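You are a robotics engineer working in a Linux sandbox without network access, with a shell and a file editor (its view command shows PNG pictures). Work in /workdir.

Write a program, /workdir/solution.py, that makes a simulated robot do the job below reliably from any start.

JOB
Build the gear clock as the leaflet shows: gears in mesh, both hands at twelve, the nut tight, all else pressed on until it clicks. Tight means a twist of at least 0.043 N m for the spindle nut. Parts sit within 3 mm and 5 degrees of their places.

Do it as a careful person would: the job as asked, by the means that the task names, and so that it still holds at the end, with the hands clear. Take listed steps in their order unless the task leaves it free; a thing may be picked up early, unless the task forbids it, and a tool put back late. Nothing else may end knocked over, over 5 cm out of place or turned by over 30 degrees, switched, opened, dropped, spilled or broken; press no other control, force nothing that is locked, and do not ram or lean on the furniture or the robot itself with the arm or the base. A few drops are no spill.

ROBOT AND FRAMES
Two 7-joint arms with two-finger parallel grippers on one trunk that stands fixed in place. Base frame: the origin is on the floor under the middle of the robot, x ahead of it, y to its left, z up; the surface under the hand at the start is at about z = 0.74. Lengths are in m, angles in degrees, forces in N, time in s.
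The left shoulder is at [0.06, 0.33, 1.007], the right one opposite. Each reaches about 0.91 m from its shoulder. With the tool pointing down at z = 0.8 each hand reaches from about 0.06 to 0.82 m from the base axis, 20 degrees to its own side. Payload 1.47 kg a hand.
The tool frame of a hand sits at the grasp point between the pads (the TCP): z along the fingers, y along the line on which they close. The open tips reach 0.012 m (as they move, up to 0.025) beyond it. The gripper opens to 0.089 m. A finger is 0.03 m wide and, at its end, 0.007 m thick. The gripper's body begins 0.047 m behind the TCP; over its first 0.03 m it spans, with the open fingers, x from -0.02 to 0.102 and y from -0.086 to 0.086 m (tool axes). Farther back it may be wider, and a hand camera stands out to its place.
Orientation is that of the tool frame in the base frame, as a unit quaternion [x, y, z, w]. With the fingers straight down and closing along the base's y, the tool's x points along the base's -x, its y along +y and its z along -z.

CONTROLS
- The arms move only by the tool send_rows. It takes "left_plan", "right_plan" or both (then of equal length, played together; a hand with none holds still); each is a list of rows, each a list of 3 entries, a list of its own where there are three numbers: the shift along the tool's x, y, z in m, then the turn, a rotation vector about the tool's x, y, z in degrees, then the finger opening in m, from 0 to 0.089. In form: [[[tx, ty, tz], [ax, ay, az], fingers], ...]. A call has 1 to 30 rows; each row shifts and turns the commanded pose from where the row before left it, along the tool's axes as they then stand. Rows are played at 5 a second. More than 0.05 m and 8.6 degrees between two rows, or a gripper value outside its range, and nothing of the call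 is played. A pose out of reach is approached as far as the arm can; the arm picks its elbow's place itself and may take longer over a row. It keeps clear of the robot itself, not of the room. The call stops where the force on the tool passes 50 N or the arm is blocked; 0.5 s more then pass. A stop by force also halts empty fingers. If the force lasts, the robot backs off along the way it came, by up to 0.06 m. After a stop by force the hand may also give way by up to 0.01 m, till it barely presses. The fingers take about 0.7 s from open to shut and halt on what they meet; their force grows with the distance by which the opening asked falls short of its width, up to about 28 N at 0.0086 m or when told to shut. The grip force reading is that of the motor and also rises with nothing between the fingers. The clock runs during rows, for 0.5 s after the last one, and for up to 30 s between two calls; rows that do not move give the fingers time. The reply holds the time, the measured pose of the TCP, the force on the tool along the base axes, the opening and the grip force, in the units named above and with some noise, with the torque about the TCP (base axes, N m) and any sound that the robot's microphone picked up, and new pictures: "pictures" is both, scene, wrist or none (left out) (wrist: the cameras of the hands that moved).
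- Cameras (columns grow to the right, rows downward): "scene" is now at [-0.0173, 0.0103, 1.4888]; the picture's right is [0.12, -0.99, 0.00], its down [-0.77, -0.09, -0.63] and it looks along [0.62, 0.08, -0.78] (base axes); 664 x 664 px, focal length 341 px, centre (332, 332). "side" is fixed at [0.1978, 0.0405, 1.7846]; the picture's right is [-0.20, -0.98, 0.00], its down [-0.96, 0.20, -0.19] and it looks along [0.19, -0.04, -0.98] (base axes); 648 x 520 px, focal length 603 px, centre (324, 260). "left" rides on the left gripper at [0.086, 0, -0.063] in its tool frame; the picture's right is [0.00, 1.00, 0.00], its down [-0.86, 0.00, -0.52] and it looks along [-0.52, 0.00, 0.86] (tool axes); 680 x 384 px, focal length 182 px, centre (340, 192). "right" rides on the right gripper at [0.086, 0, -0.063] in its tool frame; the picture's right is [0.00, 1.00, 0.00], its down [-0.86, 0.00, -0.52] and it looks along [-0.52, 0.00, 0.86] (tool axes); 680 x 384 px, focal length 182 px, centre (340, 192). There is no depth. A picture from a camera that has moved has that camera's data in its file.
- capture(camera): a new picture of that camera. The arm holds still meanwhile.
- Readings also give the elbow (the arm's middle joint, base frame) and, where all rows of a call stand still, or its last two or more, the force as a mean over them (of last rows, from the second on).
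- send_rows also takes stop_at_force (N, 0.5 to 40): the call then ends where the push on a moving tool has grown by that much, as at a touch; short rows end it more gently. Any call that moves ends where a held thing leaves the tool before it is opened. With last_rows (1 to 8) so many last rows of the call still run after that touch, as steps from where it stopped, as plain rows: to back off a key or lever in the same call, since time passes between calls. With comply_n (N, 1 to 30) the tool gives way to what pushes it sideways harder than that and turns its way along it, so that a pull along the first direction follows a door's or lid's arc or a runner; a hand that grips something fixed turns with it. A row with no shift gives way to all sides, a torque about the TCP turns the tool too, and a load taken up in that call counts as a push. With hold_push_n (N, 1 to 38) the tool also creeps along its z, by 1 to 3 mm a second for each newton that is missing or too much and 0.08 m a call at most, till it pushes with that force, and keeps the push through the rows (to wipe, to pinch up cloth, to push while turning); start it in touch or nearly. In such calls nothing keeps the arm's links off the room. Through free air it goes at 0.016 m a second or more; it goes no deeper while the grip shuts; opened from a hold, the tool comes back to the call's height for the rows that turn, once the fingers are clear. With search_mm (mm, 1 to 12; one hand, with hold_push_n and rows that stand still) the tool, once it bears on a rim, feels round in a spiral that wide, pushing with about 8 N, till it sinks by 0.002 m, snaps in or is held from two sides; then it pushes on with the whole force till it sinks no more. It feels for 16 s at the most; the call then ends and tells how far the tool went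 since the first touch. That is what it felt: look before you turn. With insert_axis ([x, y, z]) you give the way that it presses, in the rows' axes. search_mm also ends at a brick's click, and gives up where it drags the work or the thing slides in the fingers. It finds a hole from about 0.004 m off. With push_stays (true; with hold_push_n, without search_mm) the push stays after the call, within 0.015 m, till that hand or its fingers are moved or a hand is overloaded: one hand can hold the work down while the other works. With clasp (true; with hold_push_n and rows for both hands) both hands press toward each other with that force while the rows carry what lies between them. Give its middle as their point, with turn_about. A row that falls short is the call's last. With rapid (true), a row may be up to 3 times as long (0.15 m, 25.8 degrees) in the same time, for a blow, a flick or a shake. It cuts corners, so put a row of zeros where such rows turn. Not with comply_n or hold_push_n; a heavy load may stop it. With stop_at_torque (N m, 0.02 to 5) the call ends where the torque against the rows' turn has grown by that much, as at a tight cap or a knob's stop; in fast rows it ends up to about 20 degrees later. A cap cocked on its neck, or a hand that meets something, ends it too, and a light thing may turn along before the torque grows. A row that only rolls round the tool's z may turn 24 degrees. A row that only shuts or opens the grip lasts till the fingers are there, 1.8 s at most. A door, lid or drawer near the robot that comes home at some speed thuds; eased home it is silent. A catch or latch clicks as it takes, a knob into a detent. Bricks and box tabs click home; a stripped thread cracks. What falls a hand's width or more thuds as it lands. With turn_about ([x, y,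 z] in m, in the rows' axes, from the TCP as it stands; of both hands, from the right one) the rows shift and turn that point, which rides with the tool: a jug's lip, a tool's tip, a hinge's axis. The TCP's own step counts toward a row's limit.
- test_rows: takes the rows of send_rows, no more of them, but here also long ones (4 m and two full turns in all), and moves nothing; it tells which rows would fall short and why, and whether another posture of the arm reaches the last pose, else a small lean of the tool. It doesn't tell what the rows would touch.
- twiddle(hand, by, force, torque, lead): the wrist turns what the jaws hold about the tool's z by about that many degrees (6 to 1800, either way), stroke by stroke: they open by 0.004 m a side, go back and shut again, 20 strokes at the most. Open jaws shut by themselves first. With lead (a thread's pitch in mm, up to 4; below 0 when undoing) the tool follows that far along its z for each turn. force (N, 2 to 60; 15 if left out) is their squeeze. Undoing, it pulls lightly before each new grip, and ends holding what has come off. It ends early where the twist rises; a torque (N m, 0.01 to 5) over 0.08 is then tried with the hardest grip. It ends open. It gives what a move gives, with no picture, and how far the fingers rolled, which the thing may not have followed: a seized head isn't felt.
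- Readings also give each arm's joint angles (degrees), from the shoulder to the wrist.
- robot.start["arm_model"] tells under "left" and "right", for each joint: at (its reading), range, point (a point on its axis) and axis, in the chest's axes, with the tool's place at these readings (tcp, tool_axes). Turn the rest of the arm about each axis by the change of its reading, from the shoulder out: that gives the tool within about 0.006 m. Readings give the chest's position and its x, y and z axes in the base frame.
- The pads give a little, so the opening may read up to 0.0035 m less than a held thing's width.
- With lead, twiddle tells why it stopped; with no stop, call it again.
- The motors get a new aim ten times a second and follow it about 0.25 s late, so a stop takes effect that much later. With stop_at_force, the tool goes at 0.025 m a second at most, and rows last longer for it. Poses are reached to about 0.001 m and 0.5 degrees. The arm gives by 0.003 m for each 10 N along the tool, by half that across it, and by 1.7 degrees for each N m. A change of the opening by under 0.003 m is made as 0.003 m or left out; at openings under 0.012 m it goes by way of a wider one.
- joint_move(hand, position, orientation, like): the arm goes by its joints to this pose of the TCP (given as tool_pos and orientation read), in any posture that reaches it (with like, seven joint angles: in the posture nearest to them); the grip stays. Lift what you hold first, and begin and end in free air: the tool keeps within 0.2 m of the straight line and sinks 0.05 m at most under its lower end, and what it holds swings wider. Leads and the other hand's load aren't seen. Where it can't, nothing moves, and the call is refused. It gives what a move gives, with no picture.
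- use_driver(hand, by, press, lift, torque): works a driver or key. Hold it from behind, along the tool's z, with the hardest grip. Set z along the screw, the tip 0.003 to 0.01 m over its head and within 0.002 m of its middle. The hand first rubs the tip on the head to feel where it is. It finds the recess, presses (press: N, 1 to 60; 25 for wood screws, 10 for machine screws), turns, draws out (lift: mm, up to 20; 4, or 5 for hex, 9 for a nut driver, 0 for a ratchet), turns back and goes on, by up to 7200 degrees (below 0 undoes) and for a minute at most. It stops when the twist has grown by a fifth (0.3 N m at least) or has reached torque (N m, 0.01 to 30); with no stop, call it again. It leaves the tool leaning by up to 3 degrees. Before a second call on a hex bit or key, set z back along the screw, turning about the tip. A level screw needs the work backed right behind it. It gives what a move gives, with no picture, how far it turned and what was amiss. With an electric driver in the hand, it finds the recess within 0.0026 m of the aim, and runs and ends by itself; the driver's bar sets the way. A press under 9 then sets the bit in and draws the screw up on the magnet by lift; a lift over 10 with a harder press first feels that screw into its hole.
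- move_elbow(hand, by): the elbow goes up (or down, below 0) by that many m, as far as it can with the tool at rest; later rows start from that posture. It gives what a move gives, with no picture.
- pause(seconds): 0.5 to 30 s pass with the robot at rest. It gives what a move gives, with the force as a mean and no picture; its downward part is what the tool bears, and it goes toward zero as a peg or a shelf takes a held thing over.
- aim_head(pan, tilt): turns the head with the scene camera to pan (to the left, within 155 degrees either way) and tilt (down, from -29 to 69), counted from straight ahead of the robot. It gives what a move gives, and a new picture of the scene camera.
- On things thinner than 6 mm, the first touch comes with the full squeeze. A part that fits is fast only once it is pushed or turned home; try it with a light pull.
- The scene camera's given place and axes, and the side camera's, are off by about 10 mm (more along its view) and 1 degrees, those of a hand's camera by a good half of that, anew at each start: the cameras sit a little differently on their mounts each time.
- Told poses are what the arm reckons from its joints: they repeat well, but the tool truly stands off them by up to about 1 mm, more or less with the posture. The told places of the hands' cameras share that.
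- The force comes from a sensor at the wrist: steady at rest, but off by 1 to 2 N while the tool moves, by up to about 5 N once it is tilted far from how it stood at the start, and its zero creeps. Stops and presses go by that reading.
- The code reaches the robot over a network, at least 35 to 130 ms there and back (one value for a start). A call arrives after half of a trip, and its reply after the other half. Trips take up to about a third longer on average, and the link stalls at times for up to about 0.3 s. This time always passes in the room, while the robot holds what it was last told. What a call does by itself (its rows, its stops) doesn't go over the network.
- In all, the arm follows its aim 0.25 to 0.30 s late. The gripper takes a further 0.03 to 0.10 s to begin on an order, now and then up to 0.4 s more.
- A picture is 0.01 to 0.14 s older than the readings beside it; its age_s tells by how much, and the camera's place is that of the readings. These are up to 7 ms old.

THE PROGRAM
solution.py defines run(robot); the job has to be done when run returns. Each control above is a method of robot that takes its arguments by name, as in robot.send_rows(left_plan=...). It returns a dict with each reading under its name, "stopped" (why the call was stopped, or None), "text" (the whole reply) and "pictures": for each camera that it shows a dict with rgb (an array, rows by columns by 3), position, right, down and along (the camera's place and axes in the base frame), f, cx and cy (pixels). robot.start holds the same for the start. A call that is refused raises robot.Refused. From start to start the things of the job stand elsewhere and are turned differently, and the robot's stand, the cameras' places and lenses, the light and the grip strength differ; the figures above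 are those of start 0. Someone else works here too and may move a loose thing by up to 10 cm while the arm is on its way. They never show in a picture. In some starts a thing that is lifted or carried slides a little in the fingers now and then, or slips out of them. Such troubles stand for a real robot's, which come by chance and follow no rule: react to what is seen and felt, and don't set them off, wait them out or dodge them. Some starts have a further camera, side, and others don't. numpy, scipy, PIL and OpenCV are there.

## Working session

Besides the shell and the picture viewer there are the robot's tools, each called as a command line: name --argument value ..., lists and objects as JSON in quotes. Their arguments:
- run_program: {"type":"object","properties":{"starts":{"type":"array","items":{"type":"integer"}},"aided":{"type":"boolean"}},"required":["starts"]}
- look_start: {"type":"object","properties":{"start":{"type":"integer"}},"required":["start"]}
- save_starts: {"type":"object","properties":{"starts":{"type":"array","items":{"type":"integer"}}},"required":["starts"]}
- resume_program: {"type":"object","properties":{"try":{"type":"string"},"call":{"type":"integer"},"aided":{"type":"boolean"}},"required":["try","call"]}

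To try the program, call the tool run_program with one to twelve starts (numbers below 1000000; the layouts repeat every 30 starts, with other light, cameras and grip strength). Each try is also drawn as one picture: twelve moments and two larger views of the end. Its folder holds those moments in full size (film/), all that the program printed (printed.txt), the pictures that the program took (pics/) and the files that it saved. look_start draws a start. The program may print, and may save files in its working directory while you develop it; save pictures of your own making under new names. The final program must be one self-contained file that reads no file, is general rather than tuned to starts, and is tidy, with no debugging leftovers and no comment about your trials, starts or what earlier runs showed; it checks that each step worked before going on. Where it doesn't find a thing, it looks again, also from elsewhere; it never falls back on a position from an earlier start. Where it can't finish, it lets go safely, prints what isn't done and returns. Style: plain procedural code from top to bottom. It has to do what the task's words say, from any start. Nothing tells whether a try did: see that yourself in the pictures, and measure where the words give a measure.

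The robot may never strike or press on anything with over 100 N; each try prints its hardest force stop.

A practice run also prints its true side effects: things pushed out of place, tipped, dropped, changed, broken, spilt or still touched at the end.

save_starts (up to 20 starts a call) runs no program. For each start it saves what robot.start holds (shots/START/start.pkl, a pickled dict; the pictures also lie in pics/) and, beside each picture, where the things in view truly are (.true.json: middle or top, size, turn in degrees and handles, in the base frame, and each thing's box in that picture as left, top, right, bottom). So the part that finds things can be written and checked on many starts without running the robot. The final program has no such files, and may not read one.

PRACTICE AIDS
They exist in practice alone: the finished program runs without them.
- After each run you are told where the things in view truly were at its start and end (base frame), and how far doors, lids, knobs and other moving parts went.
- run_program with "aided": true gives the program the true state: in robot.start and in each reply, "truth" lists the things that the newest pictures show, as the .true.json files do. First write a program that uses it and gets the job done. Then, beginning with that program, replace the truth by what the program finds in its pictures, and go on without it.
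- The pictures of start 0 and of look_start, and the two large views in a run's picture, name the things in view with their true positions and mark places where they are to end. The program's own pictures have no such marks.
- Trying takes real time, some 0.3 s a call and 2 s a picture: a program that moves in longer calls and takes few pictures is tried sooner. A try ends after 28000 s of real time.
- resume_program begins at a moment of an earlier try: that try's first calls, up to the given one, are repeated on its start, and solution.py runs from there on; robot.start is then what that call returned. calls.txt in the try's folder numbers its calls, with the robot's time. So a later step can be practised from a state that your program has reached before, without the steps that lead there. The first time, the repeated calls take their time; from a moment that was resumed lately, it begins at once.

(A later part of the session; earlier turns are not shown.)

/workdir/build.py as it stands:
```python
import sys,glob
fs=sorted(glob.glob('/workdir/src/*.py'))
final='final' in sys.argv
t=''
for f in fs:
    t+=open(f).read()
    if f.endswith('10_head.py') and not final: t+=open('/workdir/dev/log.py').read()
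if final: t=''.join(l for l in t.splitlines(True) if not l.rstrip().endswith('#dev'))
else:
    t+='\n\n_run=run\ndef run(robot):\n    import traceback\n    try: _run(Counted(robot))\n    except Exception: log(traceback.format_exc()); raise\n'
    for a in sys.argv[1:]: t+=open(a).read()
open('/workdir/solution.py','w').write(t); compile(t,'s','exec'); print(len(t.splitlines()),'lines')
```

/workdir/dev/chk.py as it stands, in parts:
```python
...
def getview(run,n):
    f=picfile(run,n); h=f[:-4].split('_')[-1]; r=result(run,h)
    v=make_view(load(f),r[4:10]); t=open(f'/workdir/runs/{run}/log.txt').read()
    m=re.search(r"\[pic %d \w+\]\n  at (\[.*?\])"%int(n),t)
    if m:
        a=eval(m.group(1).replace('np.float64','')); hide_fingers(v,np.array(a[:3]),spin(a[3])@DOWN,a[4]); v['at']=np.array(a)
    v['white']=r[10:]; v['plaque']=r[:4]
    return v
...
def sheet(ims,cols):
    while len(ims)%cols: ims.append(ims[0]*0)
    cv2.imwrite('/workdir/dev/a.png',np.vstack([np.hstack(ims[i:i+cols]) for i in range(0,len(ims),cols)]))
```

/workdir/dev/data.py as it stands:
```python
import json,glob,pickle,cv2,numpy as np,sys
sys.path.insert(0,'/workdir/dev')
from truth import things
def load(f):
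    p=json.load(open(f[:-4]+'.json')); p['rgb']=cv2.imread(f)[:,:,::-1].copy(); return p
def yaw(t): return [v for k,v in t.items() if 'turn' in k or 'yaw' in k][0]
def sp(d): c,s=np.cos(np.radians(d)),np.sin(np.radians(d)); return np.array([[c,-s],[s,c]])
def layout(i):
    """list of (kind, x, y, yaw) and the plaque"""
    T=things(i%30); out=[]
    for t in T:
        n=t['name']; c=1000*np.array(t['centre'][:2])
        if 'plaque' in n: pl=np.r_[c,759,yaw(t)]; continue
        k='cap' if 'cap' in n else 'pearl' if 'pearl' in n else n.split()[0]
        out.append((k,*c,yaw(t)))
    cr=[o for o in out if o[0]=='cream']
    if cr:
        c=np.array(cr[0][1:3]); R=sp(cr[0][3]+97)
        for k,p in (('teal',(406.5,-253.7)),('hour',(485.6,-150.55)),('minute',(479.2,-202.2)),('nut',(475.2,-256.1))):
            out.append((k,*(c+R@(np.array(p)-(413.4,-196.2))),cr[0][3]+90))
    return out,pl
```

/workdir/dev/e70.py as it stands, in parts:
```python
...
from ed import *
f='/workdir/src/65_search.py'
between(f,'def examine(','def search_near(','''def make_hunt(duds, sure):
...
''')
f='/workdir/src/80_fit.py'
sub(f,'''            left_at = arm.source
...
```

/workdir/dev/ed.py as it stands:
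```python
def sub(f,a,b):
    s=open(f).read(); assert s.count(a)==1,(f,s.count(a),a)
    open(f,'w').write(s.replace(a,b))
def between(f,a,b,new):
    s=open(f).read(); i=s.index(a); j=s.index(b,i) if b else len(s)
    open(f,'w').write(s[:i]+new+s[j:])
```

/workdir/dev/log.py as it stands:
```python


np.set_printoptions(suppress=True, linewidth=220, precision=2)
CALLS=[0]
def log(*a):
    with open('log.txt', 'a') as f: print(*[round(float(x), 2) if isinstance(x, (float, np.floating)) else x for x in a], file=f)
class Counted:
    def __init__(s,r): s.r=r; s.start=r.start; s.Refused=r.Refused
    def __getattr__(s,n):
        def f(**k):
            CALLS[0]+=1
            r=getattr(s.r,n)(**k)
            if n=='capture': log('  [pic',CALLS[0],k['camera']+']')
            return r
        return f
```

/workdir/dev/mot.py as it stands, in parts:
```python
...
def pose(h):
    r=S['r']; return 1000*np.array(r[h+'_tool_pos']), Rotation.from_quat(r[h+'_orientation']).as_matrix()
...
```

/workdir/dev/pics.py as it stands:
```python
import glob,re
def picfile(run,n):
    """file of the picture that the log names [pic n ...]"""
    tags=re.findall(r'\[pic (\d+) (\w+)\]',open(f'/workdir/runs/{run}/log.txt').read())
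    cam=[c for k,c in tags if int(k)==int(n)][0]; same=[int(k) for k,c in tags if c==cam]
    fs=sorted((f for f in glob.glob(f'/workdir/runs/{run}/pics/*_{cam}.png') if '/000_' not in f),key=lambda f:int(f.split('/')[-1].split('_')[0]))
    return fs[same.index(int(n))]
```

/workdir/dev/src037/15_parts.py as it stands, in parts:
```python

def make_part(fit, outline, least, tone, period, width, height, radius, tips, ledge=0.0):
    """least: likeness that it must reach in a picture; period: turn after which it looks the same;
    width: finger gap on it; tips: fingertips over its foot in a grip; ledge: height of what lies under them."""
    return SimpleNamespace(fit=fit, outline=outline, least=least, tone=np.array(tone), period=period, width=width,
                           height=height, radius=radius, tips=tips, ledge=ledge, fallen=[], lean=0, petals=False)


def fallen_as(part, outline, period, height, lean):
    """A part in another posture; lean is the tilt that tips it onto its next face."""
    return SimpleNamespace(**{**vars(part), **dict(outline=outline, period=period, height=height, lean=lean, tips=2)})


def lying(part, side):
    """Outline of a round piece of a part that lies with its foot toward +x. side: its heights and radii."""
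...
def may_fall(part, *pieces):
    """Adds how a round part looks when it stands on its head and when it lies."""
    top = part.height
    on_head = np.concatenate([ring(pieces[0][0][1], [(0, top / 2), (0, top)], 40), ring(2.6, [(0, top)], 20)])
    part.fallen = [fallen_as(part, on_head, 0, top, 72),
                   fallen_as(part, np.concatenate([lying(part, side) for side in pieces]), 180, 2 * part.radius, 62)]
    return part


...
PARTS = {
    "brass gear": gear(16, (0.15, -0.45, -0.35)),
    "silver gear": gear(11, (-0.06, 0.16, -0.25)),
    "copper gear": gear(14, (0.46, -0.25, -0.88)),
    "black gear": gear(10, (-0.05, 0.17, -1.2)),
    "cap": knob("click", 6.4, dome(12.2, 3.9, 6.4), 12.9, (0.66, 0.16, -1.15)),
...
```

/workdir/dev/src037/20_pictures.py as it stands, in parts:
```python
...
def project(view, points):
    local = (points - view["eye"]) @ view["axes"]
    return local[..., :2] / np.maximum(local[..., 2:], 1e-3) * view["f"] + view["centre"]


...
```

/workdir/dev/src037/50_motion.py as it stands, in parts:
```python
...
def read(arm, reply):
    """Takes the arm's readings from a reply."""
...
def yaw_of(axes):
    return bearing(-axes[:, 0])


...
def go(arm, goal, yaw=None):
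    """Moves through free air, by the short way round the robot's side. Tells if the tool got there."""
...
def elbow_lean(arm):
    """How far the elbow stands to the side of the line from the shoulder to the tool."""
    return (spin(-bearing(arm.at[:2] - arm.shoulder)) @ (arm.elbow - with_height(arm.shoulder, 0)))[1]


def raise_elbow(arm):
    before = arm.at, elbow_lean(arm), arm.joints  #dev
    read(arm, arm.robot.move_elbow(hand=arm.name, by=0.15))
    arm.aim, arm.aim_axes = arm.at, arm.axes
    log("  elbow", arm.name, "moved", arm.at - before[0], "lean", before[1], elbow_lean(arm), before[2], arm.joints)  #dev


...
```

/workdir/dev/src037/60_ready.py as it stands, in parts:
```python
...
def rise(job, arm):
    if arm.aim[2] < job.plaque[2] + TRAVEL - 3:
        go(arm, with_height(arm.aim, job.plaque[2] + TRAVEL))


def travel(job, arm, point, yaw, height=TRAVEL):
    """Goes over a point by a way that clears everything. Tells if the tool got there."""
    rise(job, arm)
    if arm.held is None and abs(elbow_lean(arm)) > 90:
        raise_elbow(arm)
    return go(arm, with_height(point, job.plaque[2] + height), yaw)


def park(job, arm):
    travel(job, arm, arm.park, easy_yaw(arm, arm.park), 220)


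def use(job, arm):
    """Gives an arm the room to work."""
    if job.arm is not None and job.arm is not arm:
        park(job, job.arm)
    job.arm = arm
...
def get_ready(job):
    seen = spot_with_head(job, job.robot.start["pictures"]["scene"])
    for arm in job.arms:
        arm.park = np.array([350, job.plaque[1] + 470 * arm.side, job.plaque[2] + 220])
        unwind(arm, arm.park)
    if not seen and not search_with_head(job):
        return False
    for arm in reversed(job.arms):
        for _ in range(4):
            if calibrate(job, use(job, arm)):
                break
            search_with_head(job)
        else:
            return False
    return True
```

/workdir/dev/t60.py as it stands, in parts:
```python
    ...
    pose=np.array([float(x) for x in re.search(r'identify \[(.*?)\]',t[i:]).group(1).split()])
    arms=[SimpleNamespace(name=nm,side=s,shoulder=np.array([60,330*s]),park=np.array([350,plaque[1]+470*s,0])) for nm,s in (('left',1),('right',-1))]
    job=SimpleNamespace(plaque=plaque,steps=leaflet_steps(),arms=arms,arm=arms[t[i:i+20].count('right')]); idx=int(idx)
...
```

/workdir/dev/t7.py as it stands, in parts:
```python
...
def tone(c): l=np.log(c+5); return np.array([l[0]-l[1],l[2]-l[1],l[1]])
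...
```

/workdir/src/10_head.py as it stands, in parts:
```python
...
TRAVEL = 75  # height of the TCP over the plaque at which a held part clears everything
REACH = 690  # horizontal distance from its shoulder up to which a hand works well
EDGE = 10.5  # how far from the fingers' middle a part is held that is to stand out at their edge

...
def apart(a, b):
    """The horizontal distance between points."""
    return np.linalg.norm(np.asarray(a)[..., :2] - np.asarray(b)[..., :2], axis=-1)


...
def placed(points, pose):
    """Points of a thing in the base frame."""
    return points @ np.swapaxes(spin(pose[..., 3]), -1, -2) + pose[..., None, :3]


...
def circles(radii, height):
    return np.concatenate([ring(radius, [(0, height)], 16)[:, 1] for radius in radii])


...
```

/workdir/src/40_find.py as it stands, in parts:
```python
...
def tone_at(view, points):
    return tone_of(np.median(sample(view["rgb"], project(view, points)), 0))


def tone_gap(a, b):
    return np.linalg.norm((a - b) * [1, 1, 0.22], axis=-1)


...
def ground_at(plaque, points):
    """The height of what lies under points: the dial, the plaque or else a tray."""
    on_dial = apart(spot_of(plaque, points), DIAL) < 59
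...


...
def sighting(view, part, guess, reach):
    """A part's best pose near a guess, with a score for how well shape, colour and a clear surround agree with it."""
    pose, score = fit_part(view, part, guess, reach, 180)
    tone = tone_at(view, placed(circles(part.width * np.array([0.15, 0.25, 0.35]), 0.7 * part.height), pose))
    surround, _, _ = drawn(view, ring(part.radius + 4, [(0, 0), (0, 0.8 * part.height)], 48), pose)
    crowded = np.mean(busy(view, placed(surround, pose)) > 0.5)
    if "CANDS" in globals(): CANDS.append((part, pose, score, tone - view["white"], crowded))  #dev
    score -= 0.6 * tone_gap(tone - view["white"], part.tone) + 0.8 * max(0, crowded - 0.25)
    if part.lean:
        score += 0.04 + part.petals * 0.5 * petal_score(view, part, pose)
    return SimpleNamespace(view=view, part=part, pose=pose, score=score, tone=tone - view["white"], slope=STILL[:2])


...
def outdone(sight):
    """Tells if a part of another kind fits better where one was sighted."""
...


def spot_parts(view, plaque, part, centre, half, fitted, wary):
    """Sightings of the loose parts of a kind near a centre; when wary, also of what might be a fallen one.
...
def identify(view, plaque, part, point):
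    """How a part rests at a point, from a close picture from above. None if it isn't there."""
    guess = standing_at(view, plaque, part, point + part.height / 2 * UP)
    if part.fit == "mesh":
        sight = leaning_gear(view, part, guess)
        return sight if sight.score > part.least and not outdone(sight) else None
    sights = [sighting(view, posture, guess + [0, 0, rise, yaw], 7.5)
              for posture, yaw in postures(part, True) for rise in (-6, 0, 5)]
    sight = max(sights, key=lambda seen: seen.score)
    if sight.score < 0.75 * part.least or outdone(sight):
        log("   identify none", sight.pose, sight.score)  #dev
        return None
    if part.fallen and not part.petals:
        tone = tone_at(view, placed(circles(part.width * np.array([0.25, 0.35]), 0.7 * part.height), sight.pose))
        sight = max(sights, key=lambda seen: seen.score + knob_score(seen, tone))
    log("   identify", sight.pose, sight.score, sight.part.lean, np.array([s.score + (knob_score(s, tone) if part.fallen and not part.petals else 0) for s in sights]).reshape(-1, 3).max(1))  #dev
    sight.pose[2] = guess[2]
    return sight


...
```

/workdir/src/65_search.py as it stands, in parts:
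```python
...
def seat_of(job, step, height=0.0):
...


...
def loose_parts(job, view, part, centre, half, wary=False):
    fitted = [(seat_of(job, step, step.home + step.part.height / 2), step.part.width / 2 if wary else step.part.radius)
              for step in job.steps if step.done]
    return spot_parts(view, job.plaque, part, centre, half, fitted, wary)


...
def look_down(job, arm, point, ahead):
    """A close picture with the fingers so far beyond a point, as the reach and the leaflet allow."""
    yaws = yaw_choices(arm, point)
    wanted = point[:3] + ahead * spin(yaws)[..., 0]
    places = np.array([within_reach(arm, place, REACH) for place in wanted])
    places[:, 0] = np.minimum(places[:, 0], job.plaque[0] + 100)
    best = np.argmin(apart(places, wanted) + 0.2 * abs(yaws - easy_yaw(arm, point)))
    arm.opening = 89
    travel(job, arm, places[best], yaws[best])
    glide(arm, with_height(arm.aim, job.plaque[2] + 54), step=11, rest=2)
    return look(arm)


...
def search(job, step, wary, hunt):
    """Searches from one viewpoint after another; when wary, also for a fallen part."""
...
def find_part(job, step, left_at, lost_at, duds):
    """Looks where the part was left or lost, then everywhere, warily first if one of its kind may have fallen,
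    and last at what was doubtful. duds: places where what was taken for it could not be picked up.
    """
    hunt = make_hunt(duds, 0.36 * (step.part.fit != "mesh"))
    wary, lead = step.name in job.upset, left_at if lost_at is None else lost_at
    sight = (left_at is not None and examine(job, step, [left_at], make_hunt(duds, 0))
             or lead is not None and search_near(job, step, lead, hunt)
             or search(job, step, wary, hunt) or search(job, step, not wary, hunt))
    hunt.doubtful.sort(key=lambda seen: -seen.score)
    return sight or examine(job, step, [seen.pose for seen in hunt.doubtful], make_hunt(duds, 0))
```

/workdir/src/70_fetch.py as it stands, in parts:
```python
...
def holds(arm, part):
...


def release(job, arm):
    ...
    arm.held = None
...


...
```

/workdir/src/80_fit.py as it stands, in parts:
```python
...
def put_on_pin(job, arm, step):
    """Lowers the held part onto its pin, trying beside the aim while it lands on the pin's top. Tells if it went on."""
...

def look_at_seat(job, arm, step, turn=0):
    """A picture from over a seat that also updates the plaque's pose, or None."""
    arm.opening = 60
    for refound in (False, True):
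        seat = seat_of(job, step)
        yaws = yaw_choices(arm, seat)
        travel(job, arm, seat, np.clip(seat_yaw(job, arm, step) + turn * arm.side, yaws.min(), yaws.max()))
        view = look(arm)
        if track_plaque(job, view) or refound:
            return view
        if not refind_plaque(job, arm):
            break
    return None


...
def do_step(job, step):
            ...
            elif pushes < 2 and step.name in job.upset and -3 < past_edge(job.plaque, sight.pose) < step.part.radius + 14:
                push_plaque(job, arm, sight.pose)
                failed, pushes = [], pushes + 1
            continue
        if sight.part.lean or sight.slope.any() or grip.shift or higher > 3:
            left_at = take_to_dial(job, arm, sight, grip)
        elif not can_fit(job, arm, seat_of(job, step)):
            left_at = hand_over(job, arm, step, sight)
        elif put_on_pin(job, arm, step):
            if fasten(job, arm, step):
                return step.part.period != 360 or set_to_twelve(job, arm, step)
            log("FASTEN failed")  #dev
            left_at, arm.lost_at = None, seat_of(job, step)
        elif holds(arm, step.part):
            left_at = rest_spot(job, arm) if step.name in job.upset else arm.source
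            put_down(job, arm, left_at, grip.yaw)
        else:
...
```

```bash
cd /workdir/dev && python3 lab.py && cat > t72.py <<'EOF'
# identify calls that were rejected although their score was good: who outdid them?
from chk import *
import pickle
log=lambda *a:None
L=[o for o in pickle.load(open('lab.pkl','rb')) if o['none'] and o['score']>float(sys.argv[1]) and 'gear' not in o['name']]
ims=[]
for o in L[:40]:
    v=getview(o['run'],o['pic']); part=PARTS[o['name']]; pl=np.array(o['plaque'])
    s=max((sighting(v,p,np.r_[o['pose'][:3],o['pose'][3]],1.25) for p in [part]+part.fallen),key=lambda s:s.score)
    gap=tone_gap(s.tone,part.tone)
    riv={n:round(float(sighting(v,q,s.pose,1.25).score),2) for n,q in PARTS.items() if q.radius>.7*part.radius and tone_gap(q.tone,part.tone)>0 and (tone_gap(q.tone,part.tone)<.45 or tone_gap(q.tone,s.tone)<gap)}
    print(o['run'],o['pic'],o['name'],o['score'],s.tone.round(2),max(riv.items(),key=lambda k:k[1]) if riv else None)
    c=project(v,o['pose'][:3]+[0,0,6]); x=int(np.clip(c[0]-40,0,600)); y=int(np.clip(c[1]-40,0,304))
    im=cv2.resize(v['rgb'][y:y+80,x:x+80,::-1].astype('u1'),None,fx=2.2,fy=2.2,interpolation=cv2.INTER_CUBIC); cv2.putText(im,f"{o['name'][:5]} {o['pic']}",(2,14),0,.5,(0,0,255),1); ims.append(im)
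sheet(ims,8)
EOF
python3 t72.py 0.33
```

```text
brown rose true 47 [0.23 0.32 0.36 0.4  0.44 0.54 0.68] empty 40 [0.15 0.17 0.22 0.26 0.29 0.33 0.37]
cap true 206 [0.12 0.4  0.54 0.6  0.63 0.68 0.76] empty 4 [0.31 0.32 0.35 0.44 0.54 0.56 0.57]
cream rose true 58 [0.19 0.28 0.39 0.46 0.51 0.74 0.81] empty 65 [0.15 0.19 0.25 0.28 0.3  0.32 0.43]
hour hand true 1 [0.68 0.68 0.68 0.68 0.68 0.68 0.68] empty 0 None
nut true 35 [0.39 0.48 0.56 0.59 0.61 0.65 0.72] empty 0 None
pearl true 217 [0.27 0.35 0.44 0.58 0.78 0.83 0.86] empty 73 [0.13 0.22 0.26 0.27 0.3  0.58 0.79]
pink rose true 52 [0.3  0.36 0.39 0.46 0.52 0.66 0.78] empty 0 None
teal rose true 51 [0.29 0.34 0.44 0.49 0.55 0.67 0.71] empty 52 [0.15 0.17 0.2  0.23 0.27 0.32 0.35]
038_start1 1109 pearl 0.44 [-0.13  0.26 -0.99] ('minute hand', 0.52)
039_start10 760 pearl 0.4 [-0.1   0.22 -1.45] ('minute hand', 0.58)
039_start22 358 cap 0.51 [ 0.08  0.15 -0.38] ('pearl', 0.75)
039_start27 566 cap 0.36 [ 0.15  0.14 -1.14] ('pearl', 0.41)
```

View /workdir/dev/a.png

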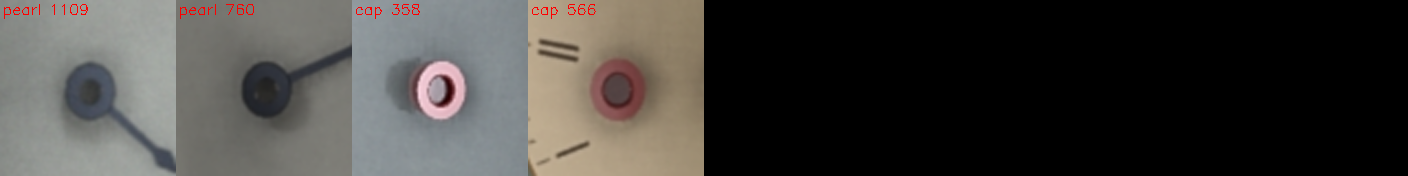

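```bash
cd /workdir && cat > dev/e71.py <<'EOF'
import sys; sys.path.insert(0,'/workdir/dev')
from ed import *
f='/workdir/src/40_find.py'
sub(f,'''    tone = tone_at(view, placed(circles(part.width * np.array([0.15, 0.25, 0.35]), 0.7 * part.height), pose))
    surround''','''    tone = tone_at(view, placed(part.face, pose))
    surround''')
sub(f,'''    if sight.score < 0.75 * part.least or outdone(sight):
        log("   identify none", sight.pose, sight.score)  #dev
        return None
''','''    if sight.score < 0.75 * part.least:
        log("   identify none", sight.pose, sight.score)  #dev
        return None
    doubt = outdone(sight)
''')
sub(f,'''    sight.pose[2] = guess[2]
''','''    sight.pose[2], sight.score = guess[2], min(sight.score, part.least) if doubt else sight.score
''')
f='/workdir/src/15_parts.py' if 'def make_part' in open('/workdir/src/15_parts.py').read() else '/workdir/src/10_head.py'
sub(f,'''    """least: likeness that it must reach in a picture; period: turn after which it looks the same;
    width: finger gap on it; tips: fingertips over its foot in a grip; ledge: height of what lies under them."""
    return SimpleNamespace(fit=fit, outline=outline, least=least, tone=np.array(tone), period=period, width=width,
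                           height=height, radius=radius, tips=tips, ledge=ledge, fallen=[], lean=0, petals=False)
''','''    """least: likeness that it must reach in a picture; period: turn after which it looks the same;
    width: finger gap on it; tips: fingertips over its foot in a grip; ledge: height of what lies under them."""
    return SimpleNamespace(fit=fit, outline=outline, least=least, tone=np.array(tone), period=period, width=width,
                           height=height, radius=radius, tips=tips, ledge=ledge, fallen=[], lean=0, petals=False,
                           face=face_of(width, 0.7 * height))
''')
sub(f,'''def make_part(''','''def face_of(width, height, shares=(0.15, 0.25, 0.35)):
    """The points of a part that show its tone."""
    return circles(width * np.array(shares), height)


def make_part(''')
sub(f,'''def fallen_as(part, outline, period, height, lean):
    """A part in another posture; lean is the tilt that tips it onto its next face."""
    return SimpleNamespace(**{**vars(part), **dict(outline=outline, period=period, height=height, lean=lean, tips=2)})
''','''def fallen_as(part, **changes):
    """A part in another posture; its lean is the tilt that tips it onto its next face."""
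    return SimpleNamespace(**{**vars(part), "tips": 2, **changes})
''')
sub(f,'''    part.fallen = [fallen_as(part, on_head, 0, top, 72),
                   fallen_as(part, np.concatenate([lying(part, side) for side in pieces]), 180, 2 * part.radius, 62)]
''','''    part.fallen = [fallen_as(part, outline=on_head, lean=72, face=face_of(part.width, top, (0.32, 0.36, 0.4))),
                   fallen_as(part, outline=np.concatenate([lying(part, side) for side in pieces]), lean=62, period=180,
                             height=2 * part.radius, face=face_of(part.width, 1.4 * part.radius))]
''')
f='/workdir/src/40_find.py'
sub(f,'''placed(circles(part.width * np.array([0.25, 0.35]), 0.7 * part.height), sight.pose))''','''placed(face_of(part.width, 0.7 * part.height, (0.25, 0.35)), sight.pose))''')
f='/workdir/src/65_search.py'
sub(f,'''             or search(job, step, wary, hunt) or search(job, step, not wary, hunt))
    hunt.doubtful.sort(key=lambda seen: -seen.score)
''','''             or search(job, step, wary, hunt))
    hunt.checked = duds + [seen.pose for seen in hunt.doubtful]
    sight = sight or search(job, step, not wary, hunt)
    hunt.doubtful.sort(key=lambda seen: -seen.score)
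''')
sub(f,'''    return spot_parts(view, job.plaque, part, centre, half, fitted, wary)
''','''    return [seen for seen in spot_parts(view, job.plaque, part, centre, half, fitted, wary)
            if abs(seen.pose[1] - job.plaque[1]) < SIDE_ROOM + 30]
''')
sub(f,'''    places[:, 0] = np.minimum(places[:, 0], job.plaque[0] + 100)
''','''    places[:, :2] = np.clip(places[:, :2], job.plaque[:2] - SIDE_ROOM, job.plaque[:2] + [100, SIDE_ROOM])
''')
sub('/workdir/src/10_head.py','''EDGE = 10.5''','''SIDE_ROOM = 500  # how far to either side of the plaque a hand stays clear of walls
EDGE = 10.5''')
f='/workdir/src/60_ready.py'
between(f,'def travel(','def park(','''def travel(job, arm, point, yaw, height=TRAVEL):
    """Goes over a point by a way that clears everything, an empty hand in legs between which its elbow is kept up.

    Tells if the tool got there.
    """
    rise(job, arm)
    start, goal = np.r_[arm.aim, yaw_of(arm.aim_axes)], np.r_[point[:2], job.plaque[2] + height, yaw]
    legs = 1 + int(apart(start, goal) / 220) * (arm.held is None)
    for place in np.linspace(start, goal, legs + 1)[1:]:
        if arm.held is None and abs(elbow_lean(arm)) > 90:
            raise_elbow(arm)
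        arrived = go(arm, place[:3], place[3])
    return arrived


''')
sub(f,'np.array([350, job.plaque[1]','np.array([420, job.plaque[1]')
f='/workdir/src/80_fit.py'
sub(f,'''def look_at_seat(''','''def lost_over_pin(job, arm, step):
    """Tells if the part has left the fingers over a tall pin, on which it may sit now, and if so draws them clear."""
    lost = not holds(arm, step.part) and step.home > 10 and apart(arm.at, seat_of(job, step)) < 40
    if lost:
        release(job, arm)
    return lost


def look_at_seat(''')
sub(f,'elif put_on_pin(job, arm, step):','elif put_on_pin(job, arm, step) or lost_over_pin(job, arm, step):')
EOF
python3 dev/e71.py && sed -i 's/np.array(\[350,/np.array([420,/' dev/res.py dev/t60.py && python3 build.py && cd dev && cat > t73.py <<'EOF'
# re-run identify on logged on-head cases
from chk import *
import pickle
log=lambda *a:None
L=[o for o in pickle.load(open('lab.pkl','rb')) if 'gear' not in o['name'] and (o['lean']==72 and o['gap'] and o['gap']>8 or o['none'] and o['score']>.33)]
import collections; ch=collections.defaultdict(list)
for o in L:
    v=getview(o['run'],o['pic']); part=PARTS[o['name']]; pl=np.array(o['plaque'])
    s=identify(v,pl,part,np.r_[o['pose'][:2],ground_at(pl,o['pose'])])
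    ch[o['name']].append(f"{o['score']:.2f}>{s.score:.2f}{'' if s.part.lean==72 else '!%d'%s.part.lean}" if s else f"{o['score']}>None")
for k in ch: print(k,*ch[k])
EOF
python3 t73.py
```

```text
1749 lines
   identify [ 520.36 -245.92  750.37   -0.  ] 0.42966649130891876 72 [1.32 1.64 1.28 1.16]
   identify [426.11 -90.04 737.91   0.  ] 0.4574917292140735 72 [0.33 0.46 0.03 0.07]
   identify [364.76  54.89 752.91  -0.  ] 0.5072340966660924 72 [ 0.24  0.51 -0.04 -0.02]
   identify [453.56 -91.03 744.83   0.  ] 0.5246802217292593 72 [ 0.27  0.52 -0.04  0.01]
   identify [366.29   7.69 753.83  -0.  ] 0.5921001829470512 72 [0.37 0.59 0.05 0.05]
   identify [368.33 -18.1  753.83  -0.  ] 0.5974824388638562 72 [ 0.34  0.6  -0.08 -0.12]
   identify [ 526.57 -142.93  739.51   -0.  ] 0.7705739668533607 72 [0.48 0.77 0.   0.02]
   identify [443.61  88.99 754.51  -0.  ] 0.6099588554122383 72 [ 0.35  0.61 -0.07 -0.06]
   identify [441.23 106.98 754.51  -0.  ] 0.5791061605413359 72 [ 0.26  0.58 -0.01  0.02]
   identify [ 478.07 -148.97  745.38    0.  ] 0.6810818042606854 72 [ 0.41  0.68 -0.1  -0.14]
   identify [441.11  59.96 760.38   0.  ] 0.6170821308538059 72 [ 0.33  0.62 -0.12 -0.21]
   identify [445.68  85.48 754.38  -0.  ] 0.6200131415936228 72 [ 0.4   0.62 -0.12 -0.14]
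   identify [451.18  47.88 760.38   0.  ] 0.6326278833077595 72 [ 0.35  0.63 -0.13 -0.1 ]
   identify [451.84  48.12 760.38   0.  ] 0.6627709475444434 72 [ 0.46  0.66 -0.01 -0.12]
   identify [453.77  49.4  754.38  -0.  ] 0.7035918068701176 72 [ 0.43  0.7  -0.06 -0.08]
   identify [ 412.56 -217.36  738.83    0.  ] 0.5759194550285329 72 [ 0.28  0.58 -0.21 -0.2 ]
   identify [491.13 -30.08 759.83   0.  ] 0.49110147240217467 72 [ 0.21  0.49 -0.27 -0.25]
   identify [495.49 -48.1  753.83  -0.  ] 0.4668168255427439 72 [ 0.19  0.47 -0.2  -0.18]
   identify [494.09 -51.03 759.83   0.  ] 0.43684385339254656 72 [ 0.17  0.44 -0.13 -0.18]
   identify [459.94 -75.72 752.04  -0.  ] 0.6704517896154384 72 [ 0.44  0.67 -0.08 -0.06]
   identify [533.39 -43.49 739.22   0.  ] 0.8034017638538883 72 [ 0.49  0.8   0.12 -0.03]
   identify [569.83  43.23 754.22  -0.  ] 0.671046066063988 72 [0.43 0.67 0.1  0.1 ]
   identify [ 482.77 -239.07  739.23    0.  ] 0.6781195212216237 72 [0.38 0.68 0.07 0.  ]
   identify [568.45  55.28 760.23   0.  ] 0.6268760062562724 72 [ 0.38  0.63 -0.19 -0.19]
   identify [573.72  43.47 754.23  -0.  ] 0.5379978427068695 72 [ 0.24  0.54  0.08 -0.1 ]
   identify [462.55   9.89 759.79  -0.  ] 0.6362717947488851 72 [1.79 2.36 1.38 1.32]
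   identify [467.29  -2.59 759.79  -0.  ] 0.5406097836506201 72 [1.72 2.21 1.35 1.33]
   identify [435.8  249.85 744.88  -0.  ] 0.5663175571907442 72 [1.72 2.21 1.49 1.43]
   identify [451.38  72.   759.88  -0.  ] 0.5356131634417638 72 [1.51 1.83 1.31 1.15]
   identify [ 374.82 -297.4   739.42   -0.  ] 0.7787851705973876 72 [0.58 0.78 0.02 0.01]
   identify [463.17  36.49 754.42  -0.  ] 0.6159555212573973 72 [ 0.45  0.62 -0.06 -0.12]
   identify [464.89  21.16 754.42  -0.  ] 0.6182945749098157 72 [0.36 0.62 0.04 0.02]
   identify [383.81 -73.05 738.95   0.  ] 0.6339648460602137 72 [ 0.38  0.63  0.04 -0.09]
   identify [461.99  21.98 759.95   0.  ] 0.6783847984817785 72 [ 0.47  0.68  0.02 -0.07]
   identify [589.3  -36.71 751.62  -0.  ] 0.4216899276234741 72 [1.54 1.97 1.25 1.33]
   identify [439.04  14.46 760.29  -0.  ] 0.6140178663418716 72 [1.74 2.32 1.31 1.17]
   identify [ 498.28 -123.23  738.73    0.  ] 0.6170436640632906 72 [ 0.33  0.62 -0.07 -0.05]
   identify [ 571.57 -146.29  745.06  -37.23] 0.39526804862528164 62 [0.82 1.09 1.11 1.01]
   identify [422.3 158.1 739.6  -0. ] 0.15240389682623803 72 [0.96 1.47 0.99 1.04]
   identify [ 578.44 -105.86  765.6    -0.  ] 0.3289568733812037 72 [1.22 1.51 1.17 1.21]
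   identify [ 476.93 -222.84  739.56    0.  ] 0.5641827099291681 72 [ 0.41  0.56 -0.02 -0.05]
   identify [518.55 371.43 749.65   0.  ] 0.3857379018802363 72 [1.55 1.59 1.3  1.21]
   identify [549.52 -42.5  738.98   0.  ] 0.5317293181582281 72 [0.38 0.53 0.21 0.13]
   identify [561.01  57.75 753.98  -0.  ] 0.6439617655987134 72 [ 0.47  0.64  0.12 -0.01]
   identify [564.01  51.29 759.98   0.  ] 0.7908302835237094 72 [ 0.55  0.79  0.08 -0.04]
   identify [515.45  -4.6  760.01  -0.  ] 0.49592530847342076 72 [1.54 1.87 1.17 1.12]
   identify [ 475.05 -176.05  738.85    0.  ] 0.45836322389399337 72 [0.34 0.46 0.15 0.13]
   identify [464.02   6.68 753.85  -0.  ] 0.6308991932063424 72 [ 0.47  0.63 -0.05 -0.1 ]
   identify [466.7    0.14 753.85  -0.  ] 0.6724170155209865 72 [ 0.48  0.67 -0.05 -0.09]
   identify [361.09 284.58 750.08   0.  ] 0.6372169051101149 72 [1.6  2.07 1.35 1.3 ]
   identify [348.02 -90.72 739.55   0.  ] 0.4063232697382111 72 [0.31 0.41 0.04 0.13]
   identify [371.23 -83.1  739.52  -0.  ] 0.35746672359599646 72 [ 0.31  0.36  0.07 -0.06]
   identify [453.21  35.19 754.47  -0.  ] 0.5068098488534553 0 [0.51 0.36 0.11 0.15]
   identify [514.58  99.14 738.65  -0.  ] 0.5152009087391767 72 [1.49 1.97 1.15 1.16]
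   identify [530.36  33.96 759.65  -0.  ] 0.4769817372105724 72 [1.54 1.91 1.18 1.12]
   identify [637.55 269.67 750.57   0.  ] 0.5994695345249683 72 [1.56 1.94 1.28 1.28]
   identify [ 495.57 -103.99  740.17    0.  ] 0.8143509279803952 72 [0.48 0.81 0.1  0.02]
   identify [599.53 -10.37 755.17  -0.  ] 0.6852689788744648 72 [ 0.41  0.69 -0.07 -0.  ]
   identify [614.04   6.85 760.75   0.  ] 0.7002560413622901 72 [ 0.42  0.7  -0.09 -0.18]
   identify [604.27  14.16 754.75  -0.  ] 0.5436234110622722 72 [ 0.31  0.54 -0.06 -0.12]
pearl 0.44>0.33 0.40>0.33!62
pink rose 0.46>0.46 0.51>0.51 0.77>0.77 0.61>0.61 0.58>0.58 0.58>0.58 0.52>0.49 0.43>0.47 0.43>0.44 0.64>0.67 0.68>0.68 0.63>0.63 0.53>0.54 0.78>0.78 0.62>0.62 0.60>0.62
teal rose 0.50>0.52 0.62>0.59 0.33>0.60 0.68>0.68 0.62>0.62 0.62>0.62 0.65>0.63 0.66>0.66 0.71>0.70 0.61>0.62 0.36>0.51!0 0.69>0.70 0.56>0.54
cream rose 0.80>0.80 0.67>0.67 0.53>0.53 0.73>0.64 0.79>0.79 0.46>0.46 0.62>0.63 0.67>0.67 0.40>0.41 0.81>0.81 0.68>0.69
cap 0.47>0.64 0.39>0.54 0.54>0.57 0.44>0.54 0.41>0.42 0.42>0.61 0.12>0.15 0.26>0.33 0.51>0.33 0.36>0.50 0.56>0.64 0.33>0.52 0.34>0.48 0.52>0.60
brown rose 0.63>0.63 0.68>0.68 0.54>0.56 0.38>0.36
```

```bash
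cd /workdir && python3 - <<'EOF'
import sys; sys.path.insert(0,'/workdir/dev')
from ed import *
f='/workdir/src/40_find.py'
sub(f,'''    doubt = outdone(sight)
''','''    trust = 0.3 if outdone(sight) else 1
''')
sub(f,'''    sight.pose[2], sight.score = guess[2], min(sight.score, part.least) if doubt else sight.score
''','''    sight.pose[2], sight.score = guess[2], trust * sight.score
''')
EOF
python3 build.py
```

```text
1749 lines
```

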